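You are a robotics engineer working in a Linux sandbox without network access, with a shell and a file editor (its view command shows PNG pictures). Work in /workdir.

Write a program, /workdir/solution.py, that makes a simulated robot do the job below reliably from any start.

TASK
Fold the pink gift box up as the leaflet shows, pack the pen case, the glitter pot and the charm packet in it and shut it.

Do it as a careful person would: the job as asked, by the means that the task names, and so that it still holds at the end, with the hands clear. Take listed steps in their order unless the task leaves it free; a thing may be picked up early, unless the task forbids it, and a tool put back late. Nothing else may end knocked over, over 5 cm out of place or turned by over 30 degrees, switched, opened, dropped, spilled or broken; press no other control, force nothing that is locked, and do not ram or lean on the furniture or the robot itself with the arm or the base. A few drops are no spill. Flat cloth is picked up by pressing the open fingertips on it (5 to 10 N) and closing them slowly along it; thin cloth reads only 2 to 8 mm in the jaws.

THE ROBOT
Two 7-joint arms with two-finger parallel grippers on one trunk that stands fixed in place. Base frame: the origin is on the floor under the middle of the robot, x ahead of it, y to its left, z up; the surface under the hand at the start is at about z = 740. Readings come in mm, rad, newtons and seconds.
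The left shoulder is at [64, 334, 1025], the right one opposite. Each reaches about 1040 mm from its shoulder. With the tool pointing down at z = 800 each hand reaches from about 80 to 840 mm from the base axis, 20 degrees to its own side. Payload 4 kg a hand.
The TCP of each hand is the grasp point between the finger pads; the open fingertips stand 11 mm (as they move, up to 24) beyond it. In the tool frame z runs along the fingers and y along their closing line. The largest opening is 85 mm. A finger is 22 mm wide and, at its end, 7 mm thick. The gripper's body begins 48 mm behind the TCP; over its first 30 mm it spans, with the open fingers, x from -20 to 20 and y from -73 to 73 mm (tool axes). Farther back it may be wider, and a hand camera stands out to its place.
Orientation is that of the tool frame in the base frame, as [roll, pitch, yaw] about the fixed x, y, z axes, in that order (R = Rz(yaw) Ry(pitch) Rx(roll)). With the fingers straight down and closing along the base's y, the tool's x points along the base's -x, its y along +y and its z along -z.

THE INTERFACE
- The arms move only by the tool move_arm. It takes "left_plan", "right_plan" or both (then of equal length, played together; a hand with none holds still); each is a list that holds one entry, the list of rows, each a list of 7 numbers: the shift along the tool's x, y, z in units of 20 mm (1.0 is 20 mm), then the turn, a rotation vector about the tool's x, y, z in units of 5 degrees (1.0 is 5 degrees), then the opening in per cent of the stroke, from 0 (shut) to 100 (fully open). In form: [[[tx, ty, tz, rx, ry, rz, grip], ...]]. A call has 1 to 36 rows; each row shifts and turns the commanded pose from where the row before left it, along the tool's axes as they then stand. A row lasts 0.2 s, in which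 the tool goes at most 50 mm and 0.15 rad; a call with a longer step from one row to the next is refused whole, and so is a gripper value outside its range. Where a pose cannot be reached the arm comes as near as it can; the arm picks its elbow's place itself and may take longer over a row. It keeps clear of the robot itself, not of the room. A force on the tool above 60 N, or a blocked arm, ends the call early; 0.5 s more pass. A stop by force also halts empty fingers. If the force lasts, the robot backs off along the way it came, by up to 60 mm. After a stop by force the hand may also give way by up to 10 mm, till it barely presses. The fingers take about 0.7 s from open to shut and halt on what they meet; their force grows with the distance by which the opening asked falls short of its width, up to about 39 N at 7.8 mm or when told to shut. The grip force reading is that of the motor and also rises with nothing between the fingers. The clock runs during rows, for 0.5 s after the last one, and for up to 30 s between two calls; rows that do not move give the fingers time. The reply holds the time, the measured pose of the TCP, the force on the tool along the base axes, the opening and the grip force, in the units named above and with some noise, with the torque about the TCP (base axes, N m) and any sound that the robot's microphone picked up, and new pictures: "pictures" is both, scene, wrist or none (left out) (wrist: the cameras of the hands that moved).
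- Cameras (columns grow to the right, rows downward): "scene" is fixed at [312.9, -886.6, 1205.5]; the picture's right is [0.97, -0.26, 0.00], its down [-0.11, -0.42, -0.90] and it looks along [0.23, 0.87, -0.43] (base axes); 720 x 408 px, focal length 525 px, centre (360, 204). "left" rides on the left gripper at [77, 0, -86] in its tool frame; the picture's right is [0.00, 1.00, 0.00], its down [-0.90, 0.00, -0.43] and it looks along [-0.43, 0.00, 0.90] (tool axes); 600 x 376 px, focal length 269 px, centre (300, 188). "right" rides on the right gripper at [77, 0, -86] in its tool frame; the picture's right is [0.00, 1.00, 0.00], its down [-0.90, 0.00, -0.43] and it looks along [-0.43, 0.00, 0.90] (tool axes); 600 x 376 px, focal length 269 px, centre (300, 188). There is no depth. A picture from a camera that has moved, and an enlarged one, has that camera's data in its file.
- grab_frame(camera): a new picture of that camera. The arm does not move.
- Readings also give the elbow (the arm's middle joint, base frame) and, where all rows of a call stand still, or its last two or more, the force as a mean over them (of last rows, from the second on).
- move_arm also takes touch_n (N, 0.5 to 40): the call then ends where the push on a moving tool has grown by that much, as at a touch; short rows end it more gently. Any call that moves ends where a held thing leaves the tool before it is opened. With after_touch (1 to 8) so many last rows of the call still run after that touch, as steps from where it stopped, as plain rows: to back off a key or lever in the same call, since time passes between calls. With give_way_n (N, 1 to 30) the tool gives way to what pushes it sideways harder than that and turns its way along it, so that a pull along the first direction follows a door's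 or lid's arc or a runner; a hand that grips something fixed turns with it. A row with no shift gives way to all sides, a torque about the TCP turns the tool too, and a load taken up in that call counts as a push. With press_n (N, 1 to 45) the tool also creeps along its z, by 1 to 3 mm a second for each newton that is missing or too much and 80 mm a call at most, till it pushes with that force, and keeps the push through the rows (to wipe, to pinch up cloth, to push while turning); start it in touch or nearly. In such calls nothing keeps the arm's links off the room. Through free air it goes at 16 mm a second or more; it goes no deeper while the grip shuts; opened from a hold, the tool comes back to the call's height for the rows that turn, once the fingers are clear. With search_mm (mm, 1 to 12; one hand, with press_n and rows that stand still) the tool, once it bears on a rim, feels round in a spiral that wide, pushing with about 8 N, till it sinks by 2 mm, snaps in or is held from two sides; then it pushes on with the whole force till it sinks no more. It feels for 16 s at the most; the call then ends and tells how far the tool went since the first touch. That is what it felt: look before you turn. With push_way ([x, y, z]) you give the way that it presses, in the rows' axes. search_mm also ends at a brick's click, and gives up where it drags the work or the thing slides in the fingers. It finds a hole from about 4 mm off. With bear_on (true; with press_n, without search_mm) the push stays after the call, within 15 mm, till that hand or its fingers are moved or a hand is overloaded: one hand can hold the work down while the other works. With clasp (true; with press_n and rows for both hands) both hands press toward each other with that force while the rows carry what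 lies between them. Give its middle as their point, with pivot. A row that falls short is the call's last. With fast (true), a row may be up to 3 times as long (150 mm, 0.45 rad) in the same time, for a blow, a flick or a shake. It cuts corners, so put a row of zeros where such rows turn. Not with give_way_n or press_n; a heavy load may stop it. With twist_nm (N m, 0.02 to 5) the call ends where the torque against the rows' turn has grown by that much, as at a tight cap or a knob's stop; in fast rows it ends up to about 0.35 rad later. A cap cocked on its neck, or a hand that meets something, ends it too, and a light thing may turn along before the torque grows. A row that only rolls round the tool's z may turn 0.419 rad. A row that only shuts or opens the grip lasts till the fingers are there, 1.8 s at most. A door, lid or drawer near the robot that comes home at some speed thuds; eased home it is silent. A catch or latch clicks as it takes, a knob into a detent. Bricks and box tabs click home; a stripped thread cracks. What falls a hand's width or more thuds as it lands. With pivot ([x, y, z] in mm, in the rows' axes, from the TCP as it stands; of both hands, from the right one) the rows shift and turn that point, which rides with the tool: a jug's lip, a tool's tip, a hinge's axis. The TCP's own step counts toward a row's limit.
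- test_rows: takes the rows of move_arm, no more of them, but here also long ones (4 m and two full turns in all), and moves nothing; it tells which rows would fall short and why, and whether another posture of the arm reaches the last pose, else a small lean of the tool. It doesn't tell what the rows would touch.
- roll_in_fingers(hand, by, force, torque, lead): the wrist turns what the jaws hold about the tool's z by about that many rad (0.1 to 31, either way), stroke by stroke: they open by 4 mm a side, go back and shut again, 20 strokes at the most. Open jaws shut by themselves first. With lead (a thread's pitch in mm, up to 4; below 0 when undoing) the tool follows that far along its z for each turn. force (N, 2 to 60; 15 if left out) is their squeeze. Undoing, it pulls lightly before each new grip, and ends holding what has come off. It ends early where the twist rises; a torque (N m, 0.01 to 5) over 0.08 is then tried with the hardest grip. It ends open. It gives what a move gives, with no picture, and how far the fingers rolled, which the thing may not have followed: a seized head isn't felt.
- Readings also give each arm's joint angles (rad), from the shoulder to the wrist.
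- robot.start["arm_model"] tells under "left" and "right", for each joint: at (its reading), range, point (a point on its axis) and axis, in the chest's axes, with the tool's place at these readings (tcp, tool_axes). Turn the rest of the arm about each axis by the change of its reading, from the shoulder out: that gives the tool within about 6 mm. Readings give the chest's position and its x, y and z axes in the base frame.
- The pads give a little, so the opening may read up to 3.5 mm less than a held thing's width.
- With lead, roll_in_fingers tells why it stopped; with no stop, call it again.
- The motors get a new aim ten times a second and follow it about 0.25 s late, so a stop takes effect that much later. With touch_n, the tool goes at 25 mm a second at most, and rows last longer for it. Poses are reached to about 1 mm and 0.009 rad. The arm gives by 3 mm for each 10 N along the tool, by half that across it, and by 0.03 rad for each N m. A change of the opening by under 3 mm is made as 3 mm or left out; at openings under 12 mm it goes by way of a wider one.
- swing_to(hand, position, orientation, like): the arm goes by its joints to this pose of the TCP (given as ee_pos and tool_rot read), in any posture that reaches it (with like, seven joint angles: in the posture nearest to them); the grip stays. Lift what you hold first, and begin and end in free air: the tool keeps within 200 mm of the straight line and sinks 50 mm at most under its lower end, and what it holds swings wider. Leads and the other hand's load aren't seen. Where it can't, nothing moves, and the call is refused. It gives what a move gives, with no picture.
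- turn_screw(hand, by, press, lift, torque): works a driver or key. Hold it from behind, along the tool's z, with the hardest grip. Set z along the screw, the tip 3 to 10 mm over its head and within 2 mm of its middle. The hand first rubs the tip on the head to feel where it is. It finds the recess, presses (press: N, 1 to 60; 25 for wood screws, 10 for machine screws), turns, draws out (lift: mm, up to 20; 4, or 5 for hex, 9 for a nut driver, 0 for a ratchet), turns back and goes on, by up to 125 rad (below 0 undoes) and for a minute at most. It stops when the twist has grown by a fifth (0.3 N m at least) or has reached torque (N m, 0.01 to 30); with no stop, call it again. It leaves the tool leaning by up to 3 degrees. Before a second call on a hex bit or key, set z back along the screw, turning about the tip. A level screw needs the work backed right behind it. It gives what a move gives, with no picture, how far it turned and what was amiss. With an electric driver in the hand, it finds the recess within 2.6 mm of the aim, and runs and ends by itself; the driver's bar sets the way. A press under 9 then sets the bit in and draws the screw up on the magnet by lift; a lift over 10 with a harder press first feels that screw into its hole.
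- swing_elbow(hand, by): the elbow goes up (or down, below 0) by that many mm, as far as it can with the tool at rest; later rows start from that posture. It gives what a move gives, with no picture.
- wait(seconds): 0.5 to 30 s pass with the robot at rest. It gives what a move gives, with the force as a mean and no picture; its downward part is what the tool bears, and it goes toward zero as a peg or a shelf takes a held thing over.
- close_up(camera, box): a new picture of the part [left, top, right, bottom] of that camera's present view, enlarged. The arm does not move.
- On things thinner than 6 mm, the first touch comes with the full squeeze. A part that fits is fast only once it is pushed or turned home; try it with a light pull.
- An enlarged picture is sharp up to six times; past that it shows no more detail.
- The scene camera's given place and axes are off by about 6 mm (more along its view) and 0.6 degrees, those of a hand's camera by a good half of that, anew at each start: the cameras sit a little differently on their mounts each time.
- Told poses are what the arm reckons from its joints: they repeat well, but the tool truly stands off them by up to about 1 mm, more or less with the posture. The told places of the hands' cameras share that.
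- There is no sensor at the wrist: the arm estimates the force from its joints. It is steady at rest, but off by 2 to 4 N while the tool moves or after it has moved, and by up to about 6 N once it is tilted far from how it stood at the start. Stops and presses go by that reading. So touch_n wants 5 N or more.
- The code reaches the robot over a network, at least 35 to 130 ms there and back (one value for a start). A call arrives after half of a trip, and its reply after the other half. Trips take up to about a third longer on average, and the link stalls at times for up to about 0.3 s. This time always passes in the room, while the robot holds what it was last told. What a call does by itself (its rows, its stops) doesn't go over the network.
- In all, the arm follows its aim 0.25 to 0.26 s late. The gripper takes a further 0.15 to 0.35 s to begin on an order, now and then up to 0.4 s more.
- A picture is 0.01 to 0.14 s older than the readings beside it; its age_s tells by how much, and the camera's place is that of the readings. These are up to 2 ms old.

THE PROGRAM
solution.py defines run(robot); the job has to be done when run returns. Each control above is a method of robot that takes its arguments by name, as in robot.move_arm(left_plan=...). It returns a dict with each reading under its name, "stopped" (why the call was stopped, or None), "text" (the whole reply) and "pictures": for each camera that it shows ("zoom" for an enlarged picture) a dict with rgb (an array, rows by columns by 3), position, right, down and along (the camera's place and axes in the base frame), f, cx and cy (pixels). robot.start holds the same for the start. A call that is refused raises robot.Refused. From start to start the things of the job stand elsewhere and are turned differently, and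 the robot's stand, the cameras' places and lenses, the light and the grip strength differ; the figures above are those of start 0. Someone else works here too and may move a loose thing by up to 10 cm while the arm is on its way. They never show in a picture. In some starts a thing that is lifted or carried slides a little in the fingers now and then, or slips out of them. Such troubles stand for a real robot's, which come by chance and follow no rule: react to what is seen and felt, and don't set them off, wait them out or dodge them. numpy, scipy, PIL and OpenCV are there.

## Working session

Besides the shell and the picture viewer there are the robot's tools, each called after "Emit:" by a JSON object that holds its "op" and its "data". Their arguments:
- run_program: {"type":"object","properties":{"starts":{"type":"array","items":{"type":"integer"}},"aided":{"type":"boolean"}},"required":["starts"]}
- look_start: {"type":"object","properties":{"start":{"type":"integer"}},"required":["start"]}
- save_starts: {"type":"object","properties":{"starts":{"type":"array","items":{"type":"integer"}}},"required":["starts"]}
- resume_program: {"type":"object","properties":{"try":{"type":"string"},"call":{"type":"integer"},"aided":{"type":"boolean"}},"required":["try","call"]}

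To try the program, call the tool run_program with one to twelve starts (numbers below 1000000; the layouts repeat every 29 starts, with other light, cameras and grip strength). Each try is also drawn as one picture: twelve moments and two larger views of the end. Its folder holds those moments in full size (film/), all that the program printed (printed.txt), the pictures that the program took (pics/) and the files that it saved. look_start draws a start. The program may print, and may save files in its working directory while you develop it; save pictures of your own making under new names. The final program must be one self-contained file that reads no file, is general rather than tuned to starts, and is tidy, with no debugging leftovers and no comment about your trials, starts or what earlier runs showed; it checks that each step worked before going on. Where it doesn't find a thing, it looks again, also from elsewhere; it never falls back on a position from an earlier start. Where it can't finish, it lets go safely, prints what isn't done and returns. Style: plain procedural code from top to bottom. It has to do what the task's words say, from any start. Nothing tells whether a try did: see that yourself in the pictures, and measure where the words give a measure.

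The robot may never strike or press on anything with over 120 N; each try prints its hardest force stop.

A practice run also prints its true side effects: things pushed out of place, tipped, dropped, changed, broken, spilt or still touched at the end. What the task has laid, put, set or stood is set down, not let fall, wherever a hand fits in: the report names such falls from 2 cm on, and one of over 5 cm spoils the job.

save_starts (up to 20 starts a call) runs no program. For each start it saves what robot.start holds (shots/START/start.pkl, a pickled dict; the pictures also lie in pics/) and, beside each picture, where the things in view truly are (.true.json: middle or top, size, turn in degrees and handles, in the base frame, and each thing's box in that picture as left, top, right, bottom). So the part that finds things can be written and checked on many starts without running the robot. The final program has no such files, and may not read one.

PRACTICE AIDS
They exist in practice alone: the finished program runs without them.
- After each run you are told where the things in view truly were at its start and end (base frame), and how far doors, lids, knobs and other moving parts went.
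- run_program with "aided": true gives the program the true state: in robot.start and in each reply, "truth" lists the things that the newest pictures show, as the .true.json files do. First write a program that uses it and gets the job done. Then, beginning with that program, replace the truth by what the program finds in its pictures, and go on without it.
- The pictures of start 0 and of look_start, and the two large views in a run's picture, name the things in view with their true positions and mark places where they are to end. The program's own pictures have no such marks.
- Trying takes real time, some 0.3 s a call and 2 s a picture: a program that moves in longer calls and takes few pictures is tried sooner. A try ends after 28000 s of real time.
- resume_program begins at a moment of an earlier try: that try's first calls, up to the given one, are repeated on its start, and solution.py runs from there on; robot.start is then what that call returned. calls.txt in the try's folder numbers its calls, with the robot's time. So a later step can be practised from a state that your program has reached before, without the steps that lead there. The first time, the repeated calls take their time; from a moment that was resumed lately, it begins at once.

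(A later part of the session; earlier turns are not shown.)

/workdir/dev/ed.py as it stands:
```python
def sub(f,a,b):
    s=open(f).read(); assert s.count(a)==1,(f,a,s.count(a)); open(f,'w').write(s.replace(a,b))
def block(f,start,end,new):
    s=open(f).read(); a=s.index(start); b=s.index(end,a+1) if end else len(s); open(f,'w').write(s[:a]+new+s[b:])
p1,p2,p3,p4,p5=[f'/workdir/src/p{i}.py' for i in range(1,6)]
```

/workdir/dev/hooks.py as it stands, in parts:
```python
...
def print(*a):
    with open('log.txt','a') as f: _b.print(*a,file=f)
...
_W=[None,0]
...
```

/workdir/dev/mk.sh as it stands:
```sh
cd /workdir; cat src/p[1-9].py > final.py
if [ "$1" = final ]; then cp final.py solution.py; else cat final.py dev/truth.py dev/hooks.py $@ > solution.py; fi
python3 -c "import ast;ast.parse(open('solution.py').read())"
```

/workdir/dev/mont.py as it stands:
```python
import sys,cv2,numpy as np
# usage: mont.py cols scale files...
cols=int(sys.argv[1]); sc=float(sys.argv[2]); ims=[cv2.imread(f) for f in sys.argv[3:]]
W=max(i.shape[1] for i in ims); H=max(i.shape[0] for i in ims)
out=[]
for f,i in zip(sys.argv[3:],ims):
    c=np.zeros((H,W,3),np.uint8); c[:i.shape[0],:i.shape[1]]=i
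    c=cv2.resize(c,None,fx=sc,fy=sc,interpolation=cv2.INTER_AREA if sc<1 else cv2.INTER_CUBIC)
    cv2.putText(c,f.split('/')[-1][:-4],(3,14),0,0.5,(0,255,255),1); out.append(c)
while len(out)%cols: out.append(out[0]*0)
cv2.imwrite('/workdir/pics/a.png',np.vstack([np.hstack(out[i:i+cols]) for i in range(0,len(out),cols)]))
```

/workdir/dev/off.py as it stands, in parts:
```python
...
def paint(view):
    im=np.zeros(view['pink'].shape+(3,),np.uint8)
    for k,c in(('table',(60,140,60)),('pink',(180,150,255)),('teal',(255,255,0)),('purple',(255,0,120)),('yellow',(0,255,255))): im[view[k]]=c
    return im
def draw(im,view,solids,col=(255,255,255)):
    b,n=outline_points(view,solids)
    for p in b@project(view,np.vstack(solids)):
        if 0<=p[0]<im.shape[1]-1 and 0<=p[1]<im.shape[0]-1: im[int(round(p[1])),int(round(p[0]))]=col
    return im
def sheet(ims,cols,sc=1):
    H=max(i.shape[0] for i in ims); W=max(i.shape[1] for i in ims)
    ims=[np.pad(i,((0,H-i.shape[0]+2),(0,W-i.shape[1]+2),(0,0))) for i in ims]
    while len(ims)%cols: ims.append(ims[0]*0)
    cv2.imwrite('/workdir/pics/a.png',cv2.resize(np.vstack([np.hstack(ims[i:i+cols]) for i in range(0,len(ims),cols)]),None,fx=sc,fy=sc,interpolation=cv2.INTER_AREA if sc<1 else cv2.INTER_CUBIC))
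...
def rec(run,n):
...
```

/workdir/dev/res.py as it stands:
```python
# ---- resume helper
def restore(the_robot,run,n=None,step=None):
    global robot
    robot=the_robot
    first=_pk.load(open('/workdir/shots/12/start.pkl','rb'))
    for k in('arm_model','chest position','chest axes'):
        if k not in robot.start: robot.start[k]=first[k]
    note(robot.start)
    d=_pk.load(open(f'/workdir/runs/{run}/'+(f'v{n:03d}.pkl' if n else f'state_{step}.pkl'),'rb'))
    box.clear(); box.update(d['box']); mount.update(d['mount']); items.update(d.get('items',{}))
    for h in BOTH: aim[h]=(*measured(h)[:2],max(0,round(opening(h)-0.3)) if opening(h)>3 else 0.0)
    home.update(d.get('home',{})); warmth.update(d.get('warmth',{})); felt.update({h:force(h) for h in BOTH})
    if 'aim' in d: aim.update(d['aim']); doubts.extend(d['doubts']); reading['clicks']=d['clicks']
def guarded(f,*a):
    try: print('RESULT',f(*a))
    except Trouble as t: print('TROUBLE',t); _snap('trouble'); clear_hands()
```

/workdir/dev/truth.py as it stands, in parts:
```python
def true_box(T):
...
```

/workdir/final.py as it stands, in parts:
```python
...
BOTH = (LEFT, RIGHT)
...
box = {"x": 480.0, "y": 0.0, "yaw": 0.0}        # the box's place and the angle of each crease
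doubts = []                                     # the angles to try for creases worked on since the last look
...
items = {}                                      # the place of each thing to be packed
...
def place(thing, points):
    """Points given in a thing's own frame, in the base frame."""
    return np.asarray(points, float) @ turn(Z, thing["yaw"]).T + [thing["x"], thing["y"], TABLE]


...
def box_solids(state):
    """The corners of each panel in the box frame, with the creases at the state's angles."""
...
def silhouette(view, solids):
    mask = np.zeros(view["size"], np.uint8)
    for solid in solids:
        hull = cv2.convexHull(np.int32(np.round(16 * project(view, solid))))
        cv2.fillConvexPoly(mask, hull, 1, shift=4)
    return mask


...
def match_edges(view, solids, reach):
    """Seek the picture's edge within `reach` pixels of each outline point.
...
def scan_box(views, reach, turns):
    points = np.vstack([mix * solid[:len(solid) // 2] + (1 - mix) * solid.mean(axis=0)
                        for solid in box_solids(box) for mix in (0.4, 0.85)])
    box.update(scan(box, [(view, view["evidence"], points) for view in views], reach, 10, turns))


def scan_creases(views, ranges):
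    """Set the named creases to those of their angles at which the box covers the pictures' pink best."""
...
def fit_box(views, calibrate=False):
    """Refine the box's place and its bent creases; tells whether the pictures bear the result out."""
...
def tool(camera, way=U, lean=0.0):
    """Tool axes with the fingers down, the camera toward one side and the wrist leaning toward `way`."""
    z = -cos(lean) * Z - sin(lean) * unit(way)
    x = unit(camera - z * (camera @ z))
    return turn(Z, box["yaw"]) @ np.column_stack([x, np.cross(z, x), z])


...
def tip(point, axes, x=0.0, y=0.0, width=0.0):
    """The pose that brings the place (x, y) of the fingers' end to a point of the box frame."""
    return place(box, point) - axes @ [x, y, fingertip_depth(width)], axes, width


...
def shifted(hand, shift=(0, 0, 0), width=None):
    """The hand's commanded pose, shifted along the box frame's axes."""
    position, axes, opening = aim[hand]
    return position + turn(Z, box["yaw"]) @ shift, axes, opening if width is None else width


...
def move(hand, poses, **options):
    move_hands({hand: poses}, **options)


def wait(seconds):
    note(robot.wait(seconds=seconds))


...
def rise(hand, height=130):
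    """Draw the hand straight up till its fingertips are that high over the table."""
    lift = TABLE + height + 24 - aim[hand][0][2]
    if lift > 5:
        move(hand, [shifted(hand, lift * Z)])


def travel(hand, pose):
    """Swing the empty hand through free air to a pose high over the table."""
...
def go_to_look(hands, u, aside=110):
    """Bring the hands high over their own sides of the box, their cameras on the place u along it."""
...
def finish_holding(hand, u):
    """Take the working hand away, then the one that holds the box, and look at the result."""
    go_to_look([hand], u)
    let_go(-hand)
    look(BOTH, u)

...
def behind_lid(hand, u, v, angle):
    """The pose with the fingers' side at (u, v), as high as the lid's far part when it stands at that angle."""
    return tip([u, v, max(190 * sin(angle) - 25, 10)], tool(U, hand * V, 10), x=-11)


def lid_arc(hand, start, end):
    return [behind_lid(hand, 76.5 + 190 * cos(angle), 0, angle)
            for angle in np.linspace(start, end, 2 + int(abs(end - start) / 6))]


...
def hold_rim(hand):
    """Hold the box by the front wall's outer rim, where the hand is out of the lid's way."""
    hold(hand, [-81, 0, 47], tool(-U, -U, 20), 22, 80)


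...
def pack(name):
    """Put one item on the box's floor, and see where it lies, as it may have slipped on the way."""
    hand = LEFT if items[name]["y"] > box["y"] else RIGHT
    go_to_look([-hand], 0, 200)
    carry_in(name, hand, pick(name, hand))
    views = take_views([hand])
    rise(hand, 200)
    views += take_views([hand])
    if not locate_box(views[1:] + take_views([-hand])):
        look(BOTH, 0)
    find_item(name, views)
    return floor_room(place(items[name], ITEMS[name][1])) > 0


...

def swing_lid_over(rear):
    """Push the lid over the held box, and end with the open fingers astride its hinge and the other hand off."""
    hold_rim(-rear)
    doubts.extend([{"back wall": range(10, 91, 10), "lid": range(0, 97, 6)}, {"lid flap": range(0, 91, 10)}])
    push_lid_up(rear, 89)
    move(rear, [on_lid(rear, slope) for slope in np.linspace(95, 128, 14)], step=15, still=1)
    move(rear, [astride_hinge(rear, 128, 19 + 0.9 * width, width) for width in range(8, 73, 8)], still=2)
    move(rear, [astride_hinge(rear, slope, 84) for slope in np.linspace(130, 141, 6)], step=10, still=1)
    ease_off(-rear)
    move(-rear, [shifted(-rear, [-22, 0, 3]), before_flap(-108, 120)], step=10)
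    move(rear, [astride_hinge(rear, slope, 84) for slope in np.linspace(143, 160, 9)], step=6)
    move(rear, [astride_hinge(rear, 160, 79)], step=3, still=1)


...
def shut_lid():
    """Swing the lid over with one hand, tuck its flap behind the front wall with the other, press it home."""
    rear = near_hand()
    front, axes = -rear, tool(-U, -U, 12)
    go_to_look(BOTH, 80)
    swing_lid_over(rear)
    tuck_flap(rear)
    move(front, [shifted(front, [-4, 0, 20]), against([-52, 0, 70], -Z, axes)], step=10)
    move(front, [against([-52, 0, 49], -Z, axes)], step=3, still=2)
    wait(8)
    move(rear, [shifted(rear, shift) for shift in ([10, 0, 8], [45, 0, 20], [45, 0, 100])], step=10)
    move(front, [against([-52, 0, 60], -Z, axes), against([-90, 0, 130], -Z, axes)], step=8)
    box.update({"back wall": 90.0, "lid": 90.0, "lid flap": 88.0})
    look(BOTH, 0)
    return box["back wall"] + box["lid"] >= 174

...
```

View /workdir/pics/a.png

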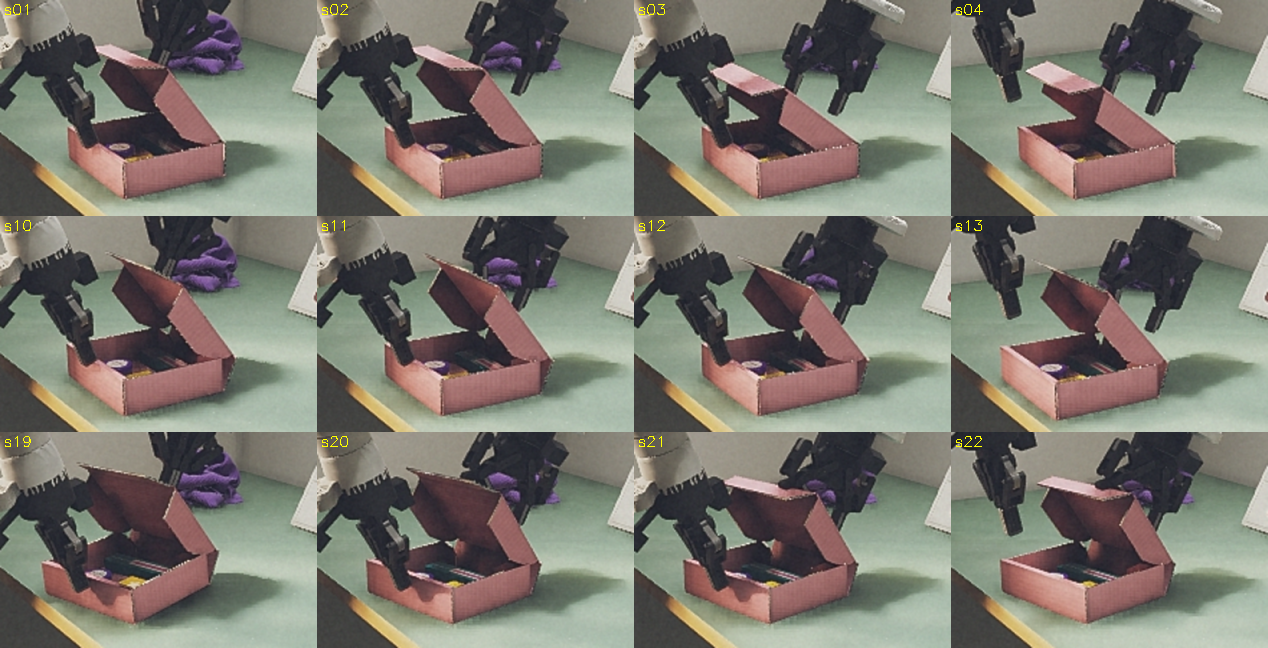

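```bash
cd /workdir; cat dev/reg.py; cat dev/off.py; cat dev/truth.py
```

```text
# vision regression over recorded pictures: reg.py box|item runs...
exec(open('/workdir/dev/off.py').read())
import os
from multiprocessing import Pool
kind=sys.argv[1]
def one(dd):
    M=None; E=[]; bad=[]; run=os.path.basename(dd); tag=run[1:3]+'/'+run[9:]
    for f in sorted(glob.glob(dd+'/v*.pkl')):
        raw=pickle.load(open(f,'rb')); n=int(f[-7:-4])
        if raw['kind']!=kind and not raw.get('calibrate'): continue
        if kind=='item' and (n>60): continue
        d=rec(run,n); T=d['T']
        if M is not None:
            for h in BOTH: mount[h][:]=M[h]
        if d['kind']=='item':
            t=T.get(d['name'])
            if not t or t['tilt']>3 or not d['views']: continue
            c=np.array([t['centre']]); px=[project(v,c)[0] for v in d['views']]
            seen=any(20<p[0]<580 and 15<p[1]<250 for p in px); moved=np.hypot(c[0,0]-d['near']['x'],c[0,1]-d['near']['y'])>12 and d['reach']<100
            r=spot_item(d['name'],d['near'],d['reach'],d['views'])
            if r:
                e=np.array([r['x']-c[0,0],r['y']-c[0,1],0 if d['name'][0]=='g' else (r['yaw']-t['yaw']+45)%90-45])
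                if np.abs(e).max()>4: bad.append(f"{tag}:{n}{d['name'][0]}{'M'*int(moved)}={e.round().astype(int).tolist()}".replace(' ',''))
                else: E.append(e)
            elif seen and not moved: bad.append(f"{tag}:{n}{d['name'][0]}")
            continue
        tb=true_box(T)
        if d['calibrate'] and M is not None: continue
        if not d['calibrate'] and(abs(box['yaw']-tb['yaw'])>5 or np.hypot(box['x']-tb['x'],box['y']-tb['y'])>12 or abs(tb.get('lid',0)-box.get('lid',0))>15): continue
        ok=fit_box(d['views'],d['calibrate'])
        if d['calibrate']: M={h:mount[h].copy() for h in BOTH}
        if kind=='box':
            if ok: E.append([box[k]-tb[k] for k in('x','y','yaw')])
            else: bad.append(f'{tag}:{n}')
    return E,bad
with Pool(2) as p: R=p.map(one,[d for r in sys.argv[2:] for d in sorted(glob.glob(f'/workdir/runs/{r}*'))],1)
E=np.array(sum((r[0] for r in R),[])); np.set_printoptions(precision=2)
print(kind,len(E),'mean',E.mean(0),'rms',np.sqrt((E**2).mean(0)),'p99',np.percentile(abs(E),99,axis=0),'bad',' '.join(sum((r[1] for r in R),[])))
import sys,json,pickle,time,glob,numpy as np,cv2
np.set_printoptions(precision=1,suppress=True,linewidth=200)
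exec(open('/workdir/src/p1.py').read()+open('/workdir/src/p2.py').read())
exec(open('/workdir/dev/truth.py').read())
_mv=make_view; _G={}
def force(h): return np.zeros(3)
def measured(h): return _G['pose']
def opening(h): return _G.get('w',0.0)
def make_view(p,h=None):
    A=np.array([p['right'],p['down'],p['along']]).T@np.array([[0,1,0],[-.9026,0,-.4305],[-.4305,0,.9026]])
    _G['pose']=p.get('tool',(np.array(p['position'])-A@[77,0,-86],A,0)); _G['w']=p.get('w',_G.get('w0',0.0)); return _mv(p,h)
def load(s):
    st=pickle.load(open(f'/workdir/shots/{s}/start.pkl','rb')); T={}
    for c in('scene','left','right'):
        for e in json.load(open(f'/workdir/shots/{s}/pics/000_{c}.true.json'))['things']: T[e['name'].replace('pink gift box ','')]=e
    return st,T
def paint(view):
    im=np.zeros(view['pink'].shape+(3,),np.uint8)
    for k,c in(('table',(60,140,60)),('pink',(180,150,255)),('teal',(255,255,0)),('purple',(255,0,120)),('yellow',(0,255,255))): im[view[k]]=c
    return im
def draw(im,view,solids,col=(255,255,255)):
    b,n=outline_points(view,solids)
    for p in b@project(view,np.vstack(solids)):
        if 0<=p[0]<im.shape[1]-1 and 0<=p[1]<im.shape[0]-1: im[int(round(p[1])),int(round(p[0]))]=col
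    return im
def sheet(ims,cols,sc=1):
    H=max(i.shape[0] for i in ims); W=max(i.shape[1] for i in ims)
    ims=[np.pad(i,((0,H-i.shape[0]+2),(0,W-i.shape[1]+2),(0,0))) for i in ims]
    while len(ims)%cols: ims.append(ims[0]*0)
    cv2.imwrite('/workdir/pics/a.png',cv2.resize(np.vstack([np.hstack(ims[i:i+cols]) for i in range(0,len(ims),cols)]),None,fx=sc,fy=sc,interpolation=cv2.INTER_AREA if sc<1 else cv2.INTER_CUBIC))
import os
_CAST=float(os.environ.get('CAST',0)); _GAIN=float(os.environ.get('GAIN',1)); _NOISE=float(os.environ.get('NOISE',0)); _W={}
def aug(rgb):
    if not(_CAST or _NOISE or _GAIN!=1): return rgb
    return np.uint8(np.clip(rgb*_GAIN*np.exp(_CAST*np.array([1,0,-.42]))+_NOISE*np.random.default_rng(0).normal(size=rgb.shape),0,255))
def first(run):
    out={}
    for h in(None,*BOTH):
        f=f"/workdir/runs/{run}/pics/000_{NAME.get(h,'scene')}"; out[h]={**json.load(open(f+'.json')),'rgb':aug(cv2.imread(f+'.png')[...,::-1].copy())}
    return out
def rec(run,n):
    if run not in _W:
        warmth.clear(); _G['w0']=85.0; _W[run]={h:colour_cast(make_view(p,h)) for h,p in first(run).items()}
    warmth.update(_W[run])
    d=pickle.load(open(glob.glob(f'/workdir/runs/{run:03d}_*/**/v{n:03d}.pkl' if isinstance(run,int) else f'/workdir/runs/{run}/**/v{n:03d}.pkl',recursive=True)[0],'rb'))
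    for h in BOTH: mount[h]=d['mount'][h].copy()
    box.clear(); box.update(d['box']); d['views']=[]; _G['w0']=85.0 if d['kind']=='item' else 0.0
    for p,h in d['pics']:
        p={**p,'rgb':aug(cv2.imdecode(p['rgb'],1))}; v=make_view(p,h); v['bgr']=p['rgb'][...,::-1].copy(); d['views'].append(v)
    return d
def true_box(T):
    ref={'left side':(0,91.6),'right side':(0,-91.6),'front wall':(-76.7,0),'back wall':(76.5,0)}
    A=[ref[k] for k in ref if k in T]; B=[T[k]['pivot'][:2] for k in ref if k in T]
    if 'pink gift box' not in T: return None
    b=T['pink gift box']; A.append((0,0)); B.append(b['centre'][:2])
    if 'lid' in T and 'back wall' in T: A.append((76.5+48.1*np.cos(np.radians(T['back wall']['now'])),0)); B.append(T['lid']['pivot'][:2])
    if 'lid flap' in T and abs(T.get('lid',{}).get('now',9))<3 and abs(T.get('back wall',{}).get('now',9))<3: A.append((267.5,0)); B.append(T['lid flap']['pivot'][:2])
    A=np.array(A,float); B=np.array(B,float); a=A-A.mean(0); c=B-B.mean(0)
    yaw=np.arctan2(np.sum(a[:,0]*c[:,1]-a[:,1]*c[:,0]),np.sum(a*c)) if len(A)>2 else np.radians(b['yaw']+90)
    R=np.array([[np.cos(yaw),-np.sin(yaw)],[np.sin(yaw),np.cos(yaw)]]); o=B.mean(0)-R@A.mean(0)
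    return {'x':o[0],'y':o[1],'yaw':np.degrees(yaw),**{k:T[k]['now'] for k in PANELS if k in T}}
```

```bash
cd /workdir; cat > dev/loc.py <<'E'
exec(open('/workdir/dev/off.py').read())
from scipy.optimize import minimize
from multiprocessing import Pool
def cover(views,changes):
    state={**box,**changes}; solids=[place(state,s) for s in box_solids(state)]
    return sum(np.sum(v["evidence"][silhouette(v,solids)>0]) for v in views)
def polish(views):
    keys=["x","y","yaw",*{n for r in doubts for n in r}]; start=np.array([box.get(k,0.0) for k in keys])
    res=minimize(lambda x:-cover(views,dict(zip(keys,x))),start,method="Nelder-Mead",options={"initial_simplex":start+12*np.eye(len(keys)+1,len(keys)),"maxfev":300})
    box.update(zip(keys,map(float,res.x)))
def locate2(views):
    before = dict(box)
    for searches in (0, 2):
        for _ in range(max(searches, 1)):
            if searches: scan_box(views, 120, range(-40, 41, 4))
            for ranges in doubts: scan_creases(views, ranges)
            if searches: polish(views)
        if fit_box(views): return True
        box.clear(); box.update(before)
    return False
def one(a):
    run,n,prior=a; out=f'{run}:{n} {prior}'
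    for f in(locate_box,locate2):
        d=rec(run,n); tb=true_box(d['T']); box.update({'x':416,'y':-114,'yaw':0.0,'back wall':prior[0],'lid':prior[1],'lid flap':prior[2]})
        doubts.clear(); doubts.extend([{"back wall": range(10, 91, 10), "lid": range(0, 97, 6)}, {"lid flap": range(0, 91, 10)}])
        t=time.time(); ok=f(d['views']); out+=f" | {ok} {time.time()-t:.0f}s "+(str(np.array([box[k]-tb.get(k,0) for k in('x','y','yaw','back wall','lid','lid flap')]).round()) if ok else '')
    return out
C=[(r,n,p) for r,ns in(('061_start117',(53,55,62,69,71,73)),('066_start117',(2,4,6,13,15,17))) for n in ns for p in((90,90,88),(43,0,52))]
with Pool(2) as p:
    for o in p.map(one,C,1): print(o)
E
OMP_NUM_THREADS=1 python3 dev/loc.py
```

```text
multiprocessing.pool.RemoteTraceback: 
"""
Traceback (most recent call last):
  File "/workdir/dev/loc.py", line 24, in one
    d=rec(run,n); tb=true_box(d['T']); box.update({'x':416,'y':-114,'yaw':0.0,'back wall':prior[0],'lid':prior[1],'lid flap':prior[2]})
  File "<string>", line 43, in rec
  File "<string>", line 39, in first
FileNotFoundError: [Errno 2] No such file or directory: '/workdir/runs/066_start117/pics/000_scene.json'
"""

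The above exception was the direct cause of the following exception:

Traceback (most recent call last):
  File "/workdir/dev/loc.py", line 30, in <module>
    for o in p.map(one,C,1): print(o)
             ~~~~~^^^^^^^^^
FileNotFoundError: [Errno 2] No such file or directory: '/workdir/runs/066_start117/pics/000_scene.json'
```

```bash
cd /workdir; sed -i "s|^def one(a):|rec('061_start117',53); _W['066_start117']=_W['061_start117']\ndef one(a):|" dev/loc.py; OMP_NUM_THREADS=1 python3 dev/loc.py
```

```text
061_start117:53 (90, 90, 88) | True 2s [ -1.   0.   0. -28.  -4.  -1.] | True 2s [ -1.   0.   0. -28.  -4.  -1.]
061_start117:53 (43, 0, 52) | True 1s [ -1.   0.   0. -28.  -4.  -1.] | True 1s [ -1.   0.   0. -28.  -4.  -1.]
061_start117:55 (90, 90, 88) | True 2s [ 5. -0.  0.  6. -6.  2.] | True 3s [ 1.  0.  0. -1.  1. -3.]
061_start117:55 (43, 0, 52) | True 2s [36. -1. -0. 45. 28. 12.] | True 1s [36. -1. -0. 45. 28. 12.]
061_start117:62 (90, 90, 88) | True 3s [-11.  -0.   0. -20.  20.  -9.] | True 5s [-13.  -0.   0. -28.  27.  -5.]
061_start117:62 (43, 0, 52) | True 3s [-11.  -0.   0. -20.  20.  -9.] | True 4s [-13.  -0.   0. -28.  27.  -5.]
061_start117:69 (90, 90, 88) | False 3s  | False 5s 
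061_start117:69 (43, 0, 52) | False 3s  | False 5s 
061_start117:71 (90, 90, 88) | False 4s  | False 4s 
061_start117:71 (43, 0, 52) | False 3s  | False 6s 
061_start117:73 (90, 90, 88) | False 3s  | False 5s 
061_start117:73 (43, 0, 52) | False 4s  | False 6s 
066_start117:2 (90, 90, 88) | True 1s [-3.  0.  0. -9.  9. -1.] | True 1s [-3.  0.  0. -9.  9. -1.]
066_start117:2 (43, 0, 52) | True 1s [-3.  0.  0. -9.  9. -1.] | True 1s [-3.  0.  0. -9.  9. -1.]
066_start117:4 (90, 90, 88) | False 4s  | False 5s 
066_start117:4 (43, 0, 52) | False 4s  | False 5s 
066_start117:6 (90, 90, 88) | True 4s [-11.   0.  -0.  -3.   3.  65.] | False 4s 
066_start117:6 (43, 0, 52) | True 4s [-11.   0.  -0.  -3.   3.  65.] | False 6s 
066_start117:13 (90, 90, 88) | False 4s  | False 4s 
066_start117:13 (43, 0, 52) | False 4s  | False 5s 
066_start117:15 (90, 90, 88) | False 3s  | False 4s 
066_start117:15 (43, 0, 52) | False 4s  | False 5s 
066_start117:17 (90, 90, 88) | False 3s  | False 6s 
066_start117:17 (43, 0, 52) | False 4s  | False 5s 
```

```bash
cd /workdir; cat > dev/loc2.py <<'E'
exec(open('/workdir/dev/off.py').read())
rec('061_start117',53); _W['066_start117']=_W['061_start117']
ims=[]
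for run,n in(('066_start117',13),('066_start117',4),('066_start117',17)):
    d=rec(run,n); tb=true_box(d['T']); box.update({k:v for k,v in tb.items() if 'ear' not in k})
    S=[place(box,s) for s in box_solids(box)]
    print([match_edges(v,S,3)[3:] for v in d['views']],fit_box(d['views']))
    for v in d['views']: ims+=[draw(v['bgr'].copy(),v,S,(255,0,0)),draw(paint(v),v,S)]
sheet(ims,4,0.6)
E
python3 dev/loc2.py
```

```text
[(np.int64(0), np.int64(238)), (np.int64(1), np.int64(202))] False
[(np.int64(70), np.int64(86)), (np.int64(69), np.int64(75))] True
[(np.int64(5), np.int64(240)), (np.int64(24), np.int64(219))] False
```

View /workdir/pics/a.png

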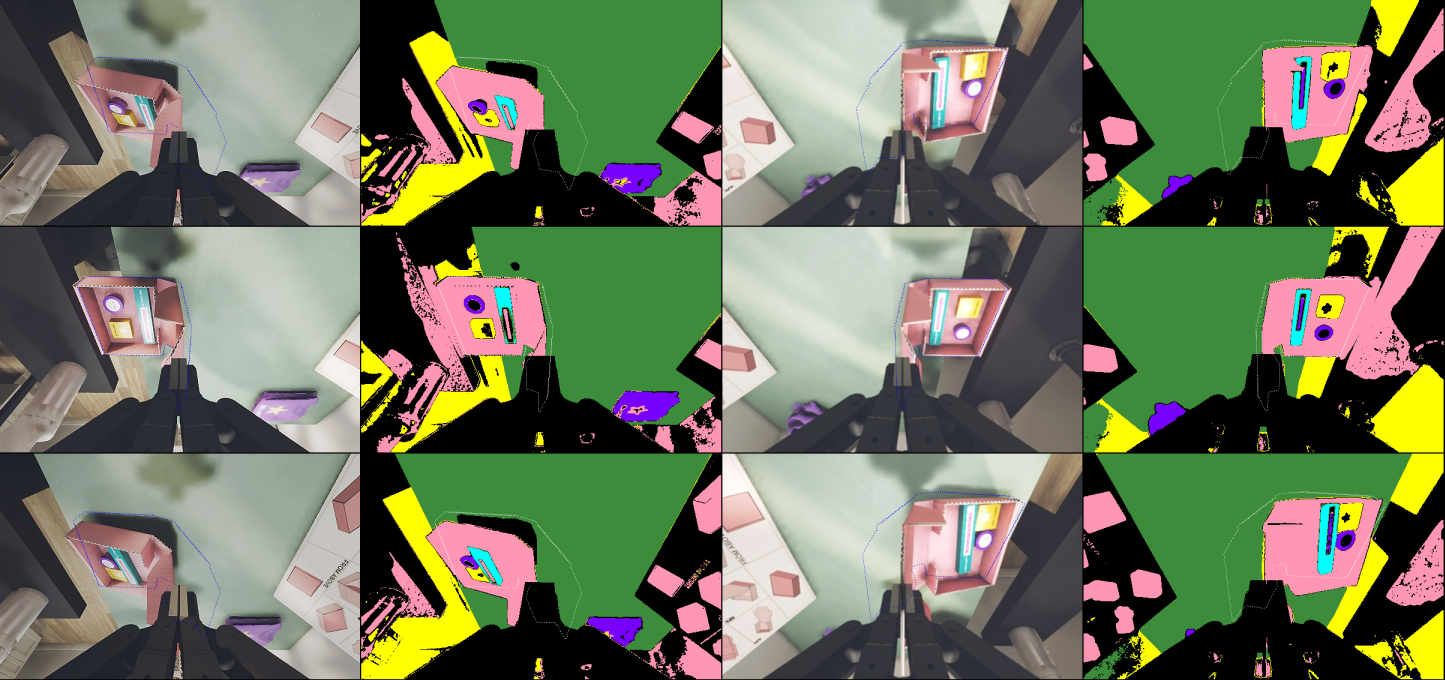

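```bash
cd /workdir; python3 - <<'E'
exec(open('/workdir/dev/ed.py').read())
sub(p5,"rise(hand, 200)","rise(hand, 240)")
sub(p4,"""def swing_lid_over(rear):""",'''def bend_lid_back(hand):
    """Take the set out of the crease of a lid that has sprung open, or its wings would land on the back ears."""
    hold_rim(-hand)
    doubts.append({"back wall": range(10, 61, 4), "lid": range(0, 61, 6)})
    travel(hand, behind_lid(hand, -13, hand * 170, 62))
    move(hand, [shifted(hand, 90 * Z), shifted(hand, [0, -hand * 170, 90])])
    move(hand, lid_arc(hand, 118, 35), step=15)
    wait(8)
    move(hand, lid_arc(hand, 35, 90) + [shifted(hand, [-200, 0, 160])], step=30)
    box.update({"back wall": 36.0, "lid": 10.0})
    finish_holding(hand, 80)


def swing_lid_over(rear):''')
sub(p4,"""    go_to_look(BOTH, 80)
    swing_lid_over(rear)""","""    go_to_look(BOTH, 80)
    if box["lid"] > 24:
        bend_lid_back(rear)
    swing_lid_over(rear)""")
sub(p4,"""[45, 0, 100])], step=10)
""","""[45, 0, 100])], step=10)
    rise(rear, 240)
""")
# simpler entry and exit, straight from above
block(p4,"    travel(hand, behind_lid(hand, -13,","    box.update({\"back wall\": 36.0","""    above = tip([-13, 0, 240], tool(U, hand * V, 10), x=-11)
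    travel(hand, above)
    move(hand, lid_arc(hand, 118, 35), step=15)
    wait(8)
    move(hand, lid_arc(hand, 35, 100) + [above], step=30)
""")
E
cat > dev/x4.py <<'E'
_SNAP=('swing_lid_over','tuck_flap','guide_lid','bend_lid_back')
_bf=before_flap; OFF=[-14]; CNT=[0]
def before_flap(u,up): return _bf(max(u+OFF[0],min(u,-73)) if up<85 else u,up)
_sw=swing_lid_over
def swing_lid_over(rear):
    global _SNAP
    CNT[0]+=1
    if CNT[0]>1: OFF[0]=0
    _SNAP=('swing_lid_over','tuck_flap','guide_lid','bend_lid_back') if CNT[0]>1 else ('bend_lid_back',)
    _sw(rear)
def run(r):
    restore(r,'061_start117',step='shut_the_lid'); guarded(attempt,'shut the lid',shut_lid)
E
bash dev/mk.sh dev/res.py dev/x4.py
```

```text
(no output)
```

Emit:
{"op": "resume_program", "data": {"try": "061_start117", "call": 417, "aided": true}}

```text
start 117: the program ran to its end; ended at 2049 s after 370 calls; force stops 0; side effects: none; picture: runs/067_start117/film.png
truly, at the start (base frame, mm): pink gift box middle [554.0, -119.0, 741.0], turned -126.0 degrees; pen case middle [566.0, 242.0, 749.0], turned 111.0 degrees; pink gift box inside top [556.0, -120.0, 743.0], turned -126.0 degrees; glitter pot middle [425.0, -336.0, 750.0], turned -88.0 degrees; charm packet middle [525.0, -341.0, 749.0], turned -82.0 degrees; pink gift box inner wall middle [429.0, -28.0, 741.0], turned to 0.0 degrees (shut 90.0, open 0.0); pink gift box wall top middle [450.0, -44.0, 741.0], turned to -0.0 degrees (shut 90.0, open 0.0); pink gift box front wall middle [473.0, -60.0, 741.0], turned to -0.0 degrees (shut 90.0, open 0.0); pink gift box right side middle [487.0, -213.0, 741.0], turned to 0.0 degrees (shut 90.0, open 0.0); pink gift box right back ear middle [568.0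, -271.0, 741.0], turned to 0.0 degrees (shut 90.0, open 0.0); pink gift box left front ear middle [539.0, 35.0, 741.0], turned to -0.0 degrees (shut 90.0, open 0.0); pink gift box right front ear middle [404.0, -153.0, 741.0], turned to -0.0 degrees (shut 90.0, open 0.0); pink gift box right lid wing middle [655.0, -321.0, 741.0], turned to 0.0 degrees (shut 90.0, open 0.0); pink gift box back wall middle [636.0, -178.0, 741.0], turned to -0.0 degrees (shut 90.0, open 0.0); pink gift box left side middle [622.0, -25.0, 741.0], turned to 0.0 degrees (shut 90.0, open 0.0); pink gift box lid middle [714.0, -234.0, 741.0], turned to 0.0 degrees (shut 90.0, open 0.0)
truly, at the end (base frame, mm): pink gift box middle [400.0, -98.0, 741.0], turned -81.0 degrees; pen case middle [401.0, -97.0, 752.0], turned 9.0 degrees; glitter pot middle [356.0, -65.0, 753.0], turned -76.0 degrees; charm packet middle [365.0, -139.0, 752.0], turned -81.0 degrees; pink gift box lid flap middle [373.0, -103.0, 835.0], turned to 4.7 degrees (shut 90.0, open 0.0); pink gift box left lid wing middle [430.0, -8.0, 781.0], turned to 99.6 degrees (shut 90.0, open 0.0); pink gift box left side middle [385.0, -7.0, 766.0], turned to 88.9 degrees (shut 90.0, open 0.0); pink gift box right side middle [415.0, -189.0, 766.0], turned to 88.9 degrees (shut 90.0, open 0.0); pink gift box right lid wing middle [457.0, -174.0, 781.0], turned to 100.5 degrees (shut 90.0, open 0.0); pink gift box left back ear middle [432.0, -4.0, 766.0], turned to 172.0 degrees (shut 90.0, open 0.0); pink gift box right back ear middle [460.0, -178.0, 766.0], turned to 171.7 degrees (shut 90.0, open 0.0); pink gift box wall top middle [327.0, -110.0, 790.0], turned to 85.7 degrees (shut 90.0, open 0.0); pink gift box lid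 middle [454.0, -89.0, 796.0], turned to 125.8 degrees (shut 90.0, open 0.0); pink gift box inner wall middle [331.0, -109.0, 766.0], turned to 93.4 degrees (shut 90.0, open 0.0); pink gift box front wall middle [324.0, -111.0, 766.0], turned to 89.4 degrees (shut 90.0, open 0.0); pink gift box back wall middle [497.0, -82.0, 753.0], turned to 27.6 degrees (shut 90.0, open 0.0)
truly, parts that move: pink gift box inner wall turns from 90 (shut) to 0 (open) degrees: 0 at the start, 0 to 94 on the way, 93.4 at the end; pink gift box wall top turns from 90 (shut) to 0 (open) degrees: -0 at the start, -0 to 92 on the way, 85.7 at the end; pink gift box front wall turns from 90 (shut) to 0 (open) degrees: -0 at the start, -0 to 90.6 on the way, 89.4 at the end; pink gift box right side turns from 90 (shut) to 0 (open) degrees: 0 at the start, 0 to 91.6 on the way, 88.9 at the end; pink gift box right back ear turns from 90 (shut) to 0 (open) degrees: 0 at the start, 0 to 172 on the way, 171.7 at the end; pink gift box left front ear turns from 90 (shut) to 0 (open) degrees: -0 at the start, -0 to -0 on the way, -0 at the end; pink gift box right front ear turns from 90 (shut) to 0 (open) degrees: -0 at the start, -0 to -0 on the way, -0 at the end; pink gift box right lid wing turns from 90 (shut) to 0 (open) degrees: 0 at the start, 0 to 114.8 on the way, 100.5 at the end
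```

```bash
cd /workdir; d=$(ls -d runs/*_start117 | tail -1); cat $d/log.txt | sed "s/{.*}//" | cut -c1-200;  python3 dev/mont.py 4 0.8 $(ls $d/s[0-9]*.png | head -12)
```

```text
== shut the lid t=1018.1 []
  v1 t=1047 n=1 ok (414,-115,-1.3) err [ 0.5  0.6 -0.3] FW=92/89 WT=76/92 IW=90/87 BW=44/43 LF=52/50 LS=97/91 LFE=91/0 LBE=99/91 LLW=98/90 RS=96/91 RFE=101/0 RBE=98/92 RLW=97/94
   TEXT stopped in row 4 (right hand): the held thing left the tool; the commanded pose is now the measured one
  v2 t=1135 n=2 ok (415,-116,-1.2) err [-9.1  0.1  0.1] FW=96/89 WT=74/88 IW=90/92 BW=40/89 lid=61/52 LF=99/21 RBE=98/89
shut the lid: not right yet
  v3 t=1162 n=1 ok (416,-115,-1.4) err [-3.1  0.8 -0.1] BW=40/50 lid=59/52 LFE=88/0
   s1 bend_lid_back:6 t=1175 3.0 -1.0 0  F [-1.  0. 22.] [-0. -2.  1.] w
   s2 bend_lid_back:8 t=1188 3.0 -1.0 0 slopes [11. 44. 65.] tip [243.8 144.8]  F [-0.  0. 22.] [ 0. -0. -0.] w
  v4 t=1206 n=2 ok (420,-116,-0.9) err [0.9 0.1 0.3] FW=91/89 BW=10/11 lid=33/33 LF=106/21 LFE=82/0
  v5 t=1230 n=1 ok (420,-116,-1.2) err [ 0.7  0.6 -0.1] lid=36/33 LF=110/21
   s3 swing_lid_over:5 t=1256 -1.0 20.0 14 slopes [ 52. 120. 147.] tip [  1.8 184.7]  F [-13.   1.  16.] [29. -5. 38.] w
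   s4 swing_lid_over:6 t=1259 -2.0 18.0 13 slopes [ 56. 122. 157.] tip [ -7.8 178.2]  F [-8.  1. 17.] [4. 1. 3.] w 77.6/0
   s5 swing_lid_over:7 t=1261 -2.0 18.0 13 slopes [ 57. 123. 183.] tip [-14.5 160. ]  F [-7.  1. 16.] [ 2. -1. 38.] w 77.6/0
   s6 swing_lid_over:9 t=1266 -2.0 18.0 13 slopes [ 58. 124. 185.] tip [-18.3 156.6]  F [-0. -0. -0.] [-5. -3. 36.] w 77.6/0
   s7 swing_lid_over:10 t=1268 -2.0 18.0 13 slopes [ 45. 158. 186.] tip [-61.7  83.5]  F [-2. -1.  0.] [ 1. -1.  6.] w 75.2/3
   TEXT stopped in row 3 (right hand): the held thing left the tool; the commanded pose is now the measured one
   s8 swing_lid_over:11 t=1273 -7.0 18.0 13 slopes [ 45. 159. 187.] tip [-61.8  82.8]  F [-1. -1. -1.] [ 1. -0.  3.] w 74.4/1
   s9 tuck_flap:2 t=1279 -8.0 18.0 13 slopes [ 36. 156. 190.] tip [-53.6  81.6]  F [-3. -0. -1.] [3. 1. 5.] w 73.6/1
   s10 guide_lid:3 t=1284 -8.0 18.0 13 slopes [ 34. 161. 189.] tip [-58.   68.2]  F [3. 1. 6.] [-1. -1. 11.] w 75.2/5
   s11 guide_lid:3 t=1288 -8.0 18.0 13 slopes [ 34. 161. 190.] tip [-58.   67.4]  F [1. 1. 2.] [ 0. -0.  5.] w 76.0/2
  v6 t=1326 n=2 ok (421,-95,11.7) err [2.8 0.5 0. ] FW=88/89 WT=72/88 BW=39/36 lid=123/125 LF=90/29 LBE=99/172 LLW=96/106 RS=92/89 RBE=98/172 RLW=97/107
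shut the lid: not right yet
  v7 t=1349 n=2 ok (432,-113,-0.1) err [7.3 0.3 0.1] FW=84/89 BW=41/26 lid=130/80 LS=95/89 LBE=99/104 LLW=96/92 RBE=98/104 RLW=97/94
  v8 pen case (424,-113,-90) err -0.2 -0.2 0.2 z=752 tilt=0
  v9 glitter pot NONE
  v10 charm packet NONE
   clear_lane -> -114.3
  v11 t=1393 n=1 ok (433,-114,-0.2) err [ 7.9  0.3 -0.2] RS=94/89
   s12 bend_lid_back:6 t=1406 -8.0 -1.0 0  F [ 0.  0. 23.] [ 1. -0.  1.] w
   s13 bend_lid_back:8 t=1419 -8.0 -1.0 0 slopes [ 5. 43. 69.] tip [242.7 140.3]  F [ 0.  0. 23.] [ 0. -1. -1.] w
  v12 t=1437 n=2 ok (437,-113,-0.1) err [11.9  0.3 -0.1] FW=78/89 BW=34/5 lid=0/39 LF=71/25 LLW=99/92 RLW=99/94
  v13 t=1461 n=1 ok (435,-113,-0.2) err [ 9.8  0.5 -0.1] FW=81/89 LF=67/25 LLW=102/92
   s14 swing_lid_over:5 t=1485 -10.0 -1.0 0 slopes [ 48. 131. 157.] tip [-21.9 160.1]  F [-2.  1. 21.] [0. 0. 0.] w
   s15 swing_lid_over:6 t=1488 -10.0 -1.0 0 slopes [ 45. 132. 157.] tip [-21.8 157. ]  F [-1.  0. 22.] [ 0.  0. -0.] w 72.8/1
   s16 swing_lid_over:7 t=1490 -10.0 -1.0 0 slopes [ 44. 143. 168.] tip [-41.2 129.9]  F [-1.  0. 22.] [0. 0. 2.] w 72.8/1
   s17 swing_lid_over:9 t=1494 -10.0 -1.0 0 slopes [ 44. 143. 168.] tip [-41.2 129.9]  F [-0. -1. -1.] [ 0. -0.  1.] w 72.8/0
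   s18 swing_lid_over:10 t=1497 -12.0 -2.0 0 slopes [ 38. 154. 179.] tip [-54.   94.1]  F [-0. -0. -0.] [1. 0. 2.] w 73.3/1
   s19 swing_lid_over:11 t=1499 -17.0 -2.0 0 slopes [ 38. 154. 179.] tip [-53.5  94.3]  F [-0. -0. -0.] [0. 1. 0.] w 72.8/1
   s20 tuck_flap:2 t=1505 -17.0 -2.0 0 slopes [ 28. 150. 181.] tip [-45.1  94. ]  F [-4. -1. -0.] [1. 0. 1.] w 73.6/0
   s21 guide_lid:3 t=1510 -19.0 -2.0 0 slopes [ 30. 157. 185.] tip [-52.7  78.4]  F [-0.  0.  2.] [ 1. -3. 10.] w 75.2/5
   s22 guide_lid:3 t=1514 -18.0 -2.0 0 slopes [ 28. 150. 168.] tip [-43.9 102.8]  F [-0.  0. -1.] [2. 0. 1.] w 73.3/0
   s23 guide_lid:3 t=1519 -20.0 -2.0 0 slopes [ 30. 157. 184.] tip [-52.7  78.6]  F [-0. -0.  1.] [ 0. -1. 11.] w 75.5/5
   s24 guide_lid:3 t=1524 -15.0 -2.0 0 slopes [ 26. 151. 167.] tip [-43.7 101.3]  F [-3.  0. -0.] [1. 0. 1.] w 73.3/0
   s25 guide_lid:3 t=1529 -20.0 -2.0 0 slopes [ 30. 157. 184.] tip [-52.7  78.8]  F [1. 1. 1.] [ 1. -2. 11.] w 75.2/4
   s26 guide_lid:3 t=1534 -12.0 -2.0 0 slopes [ 27. 151. 167.] tip [-44.7 101.1]  F [-2.  0. -1.] [2. 1. 1.] w 73.6/0
shut the lid: the lid does not go down
   s27 trouble t=1534 -12.0 -2.0 0 slopes [ 27. 151. 167.] tip [-44.8 100.9]  F [-2.  0. -1.] [2. 1. 1.] w 73.6/0
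   TEXT left hand out of reach, approached as far as the arm can: row 2 (row 2: the arm would meet the other arm; short by 9.0 mm and 0.0 rad)
the left hand could not be lifted clear: a move ended early: out of reach
  v14 t=1561 n=2 ok (434,-115,0.2) err [10.9  0.3  0.2] BW=47/22 lid=51/78 LF=69/22
  v15 pen case (422,-115,-89) err -0.5 -0.8 0.6 z=752 tilt=0
  v16 glitter pot NONE
  v17 charm packet NONE
   clear_lane -> -114.3
  v18 t=1602 n=2 ok (425,-115,0.1) err [10.3  0.4  0.1] lid=53/76
  v19 pen case (415,-115,-90) err -0.3 -1.1 0.5 z=752 tilt=0
  v20 glitter pot NONE
  v21 charm packet NONE
   clear_lane -> -114.3
  v22 t=1647 n=1 ok (425,-115,-0.1) err [10.3  0.6 -0.1] BW=43/21 LF=65/22 RLW=103/94
   s28 bend_lid_back:6 t=1660 -10.0 -0.0 0  F [-1. -0. 21.] [0. 0. 0.] w
   s29 bend_lid_back:8 t=1672 -10.0 -0.0 0 slopes [ 4. 43. 65.] tip [246.2 137.9]  F [-2.  0. 20.] [ 0. -0.  0.] w
  v23 t=1691 n=2 ok (422,-115,0.1) err [7.2 0.3 0.1] FW=84/89 BW=32/4 lid=0/38 LF=62/22 LLW=105/92
  v24 t=1715 n=1 ok (422,-115,-0.2) err [ 6.9  0.5 -0.2]
   s30 swing_lid_over:5 t=1740 -7.0 -0.0 0 slopes [ 49. 133. 155.] tip [-24.5 159.9]  F [-2.  1. 22.] [ 1. -1.  1.] w
   s31 swing_lid_over:6 t=1743 -7.0 -0.0 0 slopes [ 46. 133. 155.] tip [-23.2 157. ]  F [-2.  2. 21.] [-1. -1.  1.] w 72.0/1
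   s32 swing_lid_over:7 t=1745 -7.0 -0.0 0 slopes [ 44. 144. 166.] tip [-43.3 128.7]  F [-2.  2. 21.] [ 0. -1.  1.] w 72.0/1
   s33 swing_lid_over:9 t=1750 -7.0 -0.0 0 slopes [ 44. 144. 166.] tip [-43.3 128.7]  F [-0.  0. -1.] [ 0. -1.  1.] w 72.0/1
   s34 swing_lid_over:10 t=1752 -9.0 -0.0 0 slopes [ 36. 154. 176.] tip [-53.   94.7]  F [-0.  0. -1.] [ 1. -1.  3.] w 72.3/1
   s35 swing_lid_over:11 t=1754 -15.0 -0.0 0 slopes [ 36. 154. 176.] tip [-52.5  95. ]  F [-0.  0. -1.] [ 0. -1.  1.] w 72.0/1
   s36 tuck_flap:2 t=1760 -15.0 -0.0 0 slopes [ 30. 152. 175.] tip [-47.2  95.6]  F [-5.  1.  1.] [ 2. -0.  1.] w 72.3/0
   s37 guide_lid:3 t=1765 -19.0 -0.0 0 slopes [ 30. 157. 181.] tip [-53.1  80.7]  F [-0.  1. -1.] [ 0. -2. 10.] w 74.4/4
   s38 guide_lid:3 t=1770 -17.0 -0.0 0 slopes [ 30. 152. 164.] tip [-45.5 104.1]  F [-2.  1. -2.] [1. 0. 1.] w 72.0/0
   s39 guide_lid:3 t=1775 -18.0 -0.0 0 slopes [ 30. 157. 181.] tip [-53.3  80.4]  F [1. 2. 0.] [ 0. -1. 13.] w 74.9/5
   s40 guide_lid:3 t=1780 -14.0 -0.0 0 slopes [ 30. 152. 160.] tip [-45.8 104.9]  F [-1.  2. -1.] [ 0. -0.  1.] w 72.3/0
   s41 guide_lid:3 t=1785 -19.0 -0.0 0 slopes [ 30. 157. 181.] tip [-53.1  80.7]  F [-2.  0.  1.] [ 1. -0. 10.] w 74.9/4
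   s42 guide_lid:3 t=1790 -12.0 -0.0 0 slopes [ 28. 151. 162.] tip [-44.3 104.3]  F [-3.  2. -1.] [1. 0. 1.] w 73.3/0
shut the lid: the lid does not go down
   s43 trouble t=1790 -12.0 -0.0 0 slopes [ 28. 151. 162.] tip [-44.3 104.3]  F [-3.  2. -1.] [1. 0. 1.] w 73.3/0
   TEXT left hand out of reach, approached as far as the arm can: row 1 (row 1: the arm would meet the other arm; short by 37.0 mm and 0.0 rad)
the left hand could not be lifted clear: a move ended early: out of reach
  v25 t=1817 n=2 ok (420,-115,0.1) err [10.6  0.   0. ] FW=80/89 BW=45/22 lid=52/78 LF=59/16 LLW=108/92 RLW=106/94
  v26 pen case (410,-115,-89) err 0.3 -0.9 0.6 z=752 tilt=0
  v27 glitter pot NONE
  v28 charm packet NONE
   clear_lane -> -114.3
  v29 t=1863 n=1 ok (420,-114,0.2) err [10.2  0.7  0.2]
   s44 bend_lid_back:6 t=1876 -10.0 -1.0 0  F [-1.  1. 21.] [0. 0. 0.] w
   s45 bend_lid_back:8 t=1889 -10.0 -1.0 0 slopes [ 4. 44. 60.] tip [246.6 139. ]  F [-1.  1. 21.] [ 1. -1.  0.] w
  v30 t=1907 n=2 ok (415,-115,0.4) err [4.6 0.4 0.1] FW=87/89 BW=12/5 lid=30/40 LF=39/16 LLW=100/92 RLW=99/94
  v31 t=1931 n=1 ok (413,-115,0.1) err [ 2.9  0.8 -0.2] FW=90/90 BW=8/5 lid=36/40 LF=27/16
   s46 swing_lid_over:5 t=1956 -4.0 17.0 13 slopes [ 51. 135. 156.] tip [-31.5 155.3]  F [-3.  4. 21.] [-1. -0.  1.] w
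   s47 swing_lid_over:6 t=1960 -4.0 17.0 13 slopes [ 46. 136. 157.] tip [-29.4 150.5]  F [-2.  4. 21.] [1. 0. 1.] w 72.3/0
   s48 swing_lid_over:7 t=1962 -4.0 17.0 13 slopes [ 45. 147. 168.] tip [-48.  122.3]  F [-2.  3. 21.] [-0.  1.  1.] w 72.8/0
   s49 swing_lid_over:9 t=1966 -4.0 17.0 13 slopes [ 45. 147. 168.] tip [-48.  122.3]  F [-0.  1. -1.] [0. 1. 0.] w 72.3/1
   s50 swing_lid_over:10 t=1969 -8.0 18.0 12 slopes [ 33. 155. 176.] tip [-52.4  90.6]  F [-0.  2. -2.] [3. 0. 4.] w 73.9/2
   s51 swing_lid_over:11 t=1970 -13.0 18.0 11 slopes [ 33. 155. 176.] tip [-52.2  90.8]  F [-0.  2. -1.] [ 2. -1.  2.] w 73.3/1
   s52 tuck_flap:2 t=1976 -13.0 19.0 11 slopes [ 29. 154. 174.] tip [-49.   92.7]  F [-3. -1. -1.] [3. 0. 2.] w 73.3/1
   s53 guide_lid:3 t=1981 -15.0 19.0 11 slopes [ 30. 158. 181.] tip [-53.8  79.3]  F [4. 1. 6.] [-0. -2. 16.] w 76.8/8
   s54 guide_lid:3 t=1986 -15.0 19.0 10 slopes [ 28. 154. 166.] tip [-47.3  97. ]  F [-1.  1. -0.] [0. 0. 1.] w 72.8/1
   s55 guide_lid:3 t=1991 -16.0 19.0 11 slopes [ 30. 158. 175.] tip [-53.8  83.4]  F [5. 1. 4.] [-0. -2. 15.] w 76.5/6
   s56 guide_lid:3 t=1996 -15.0 18.0 10 slopes [ 28. 153. 155.] tip [-44.8 104.7]  F [-2.  1. -1.] [1. 0. 1.] w 72.8/0
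   s57 guide_lid:3 t=2001 -18.0 18.0 10 slopes [ 31. 158. 172.] tip [-54.  85.]  F [3. 2. 2.] [ 0. -2. 15.] w 75.2/7
   s58 guide_lid:3 t=2006 -13.0 17.0 9 slopes [ 27. 153. 155.] tip [-44.2 104.1]  F [-3.  1. -1.] [ 1. -0.  0.] w 72.8/0
shut the lid: the lid does not go down
   s59 trouble t=2006 -13.0 17.0 9 slopes [ 27. 153. 155.] tip [-44.2 104.1]  F [-3.  1. -1.] [ 1. -0.  0.] w 72.8/0
   TEXT left hand out of reach, approached as far as the arm can: row 1 (row 1: the arm would meet the other arm; short by 37.0 mm and 0.0 rad)
the left hand could not be lifted clear: a move ended early: out of reach
  v32 t=2035 n=2 ok (407,-97,9.3) err [ 6.5  1.6 -0.1] FW=84/89 BW=38/28 lid=118/126 LF=16/5 LBE=99/172 LLW=99/100 RBE=98/172 RLW=99/100
  v33 pen case NONE
  v34 glitter pot NONE
  v35 charm packet NONE
   clear_lane -> 2.8
TROUBLE could not shut the lid
   s60 trouble t=2046 -7.0 -0.0 0 slopes [ 28. 153. 158.] tip [-45.5 102.4]  F [-1.  2.  2.] [ 1.  0. -1.] w
   s61 trouble t=2046 -7.0 -0.0 0 slopes [ 28. 153. 158.] tip [-45.5 102.4]  F [-1.  2.  2.] [ 1.  0. -1.] w
```

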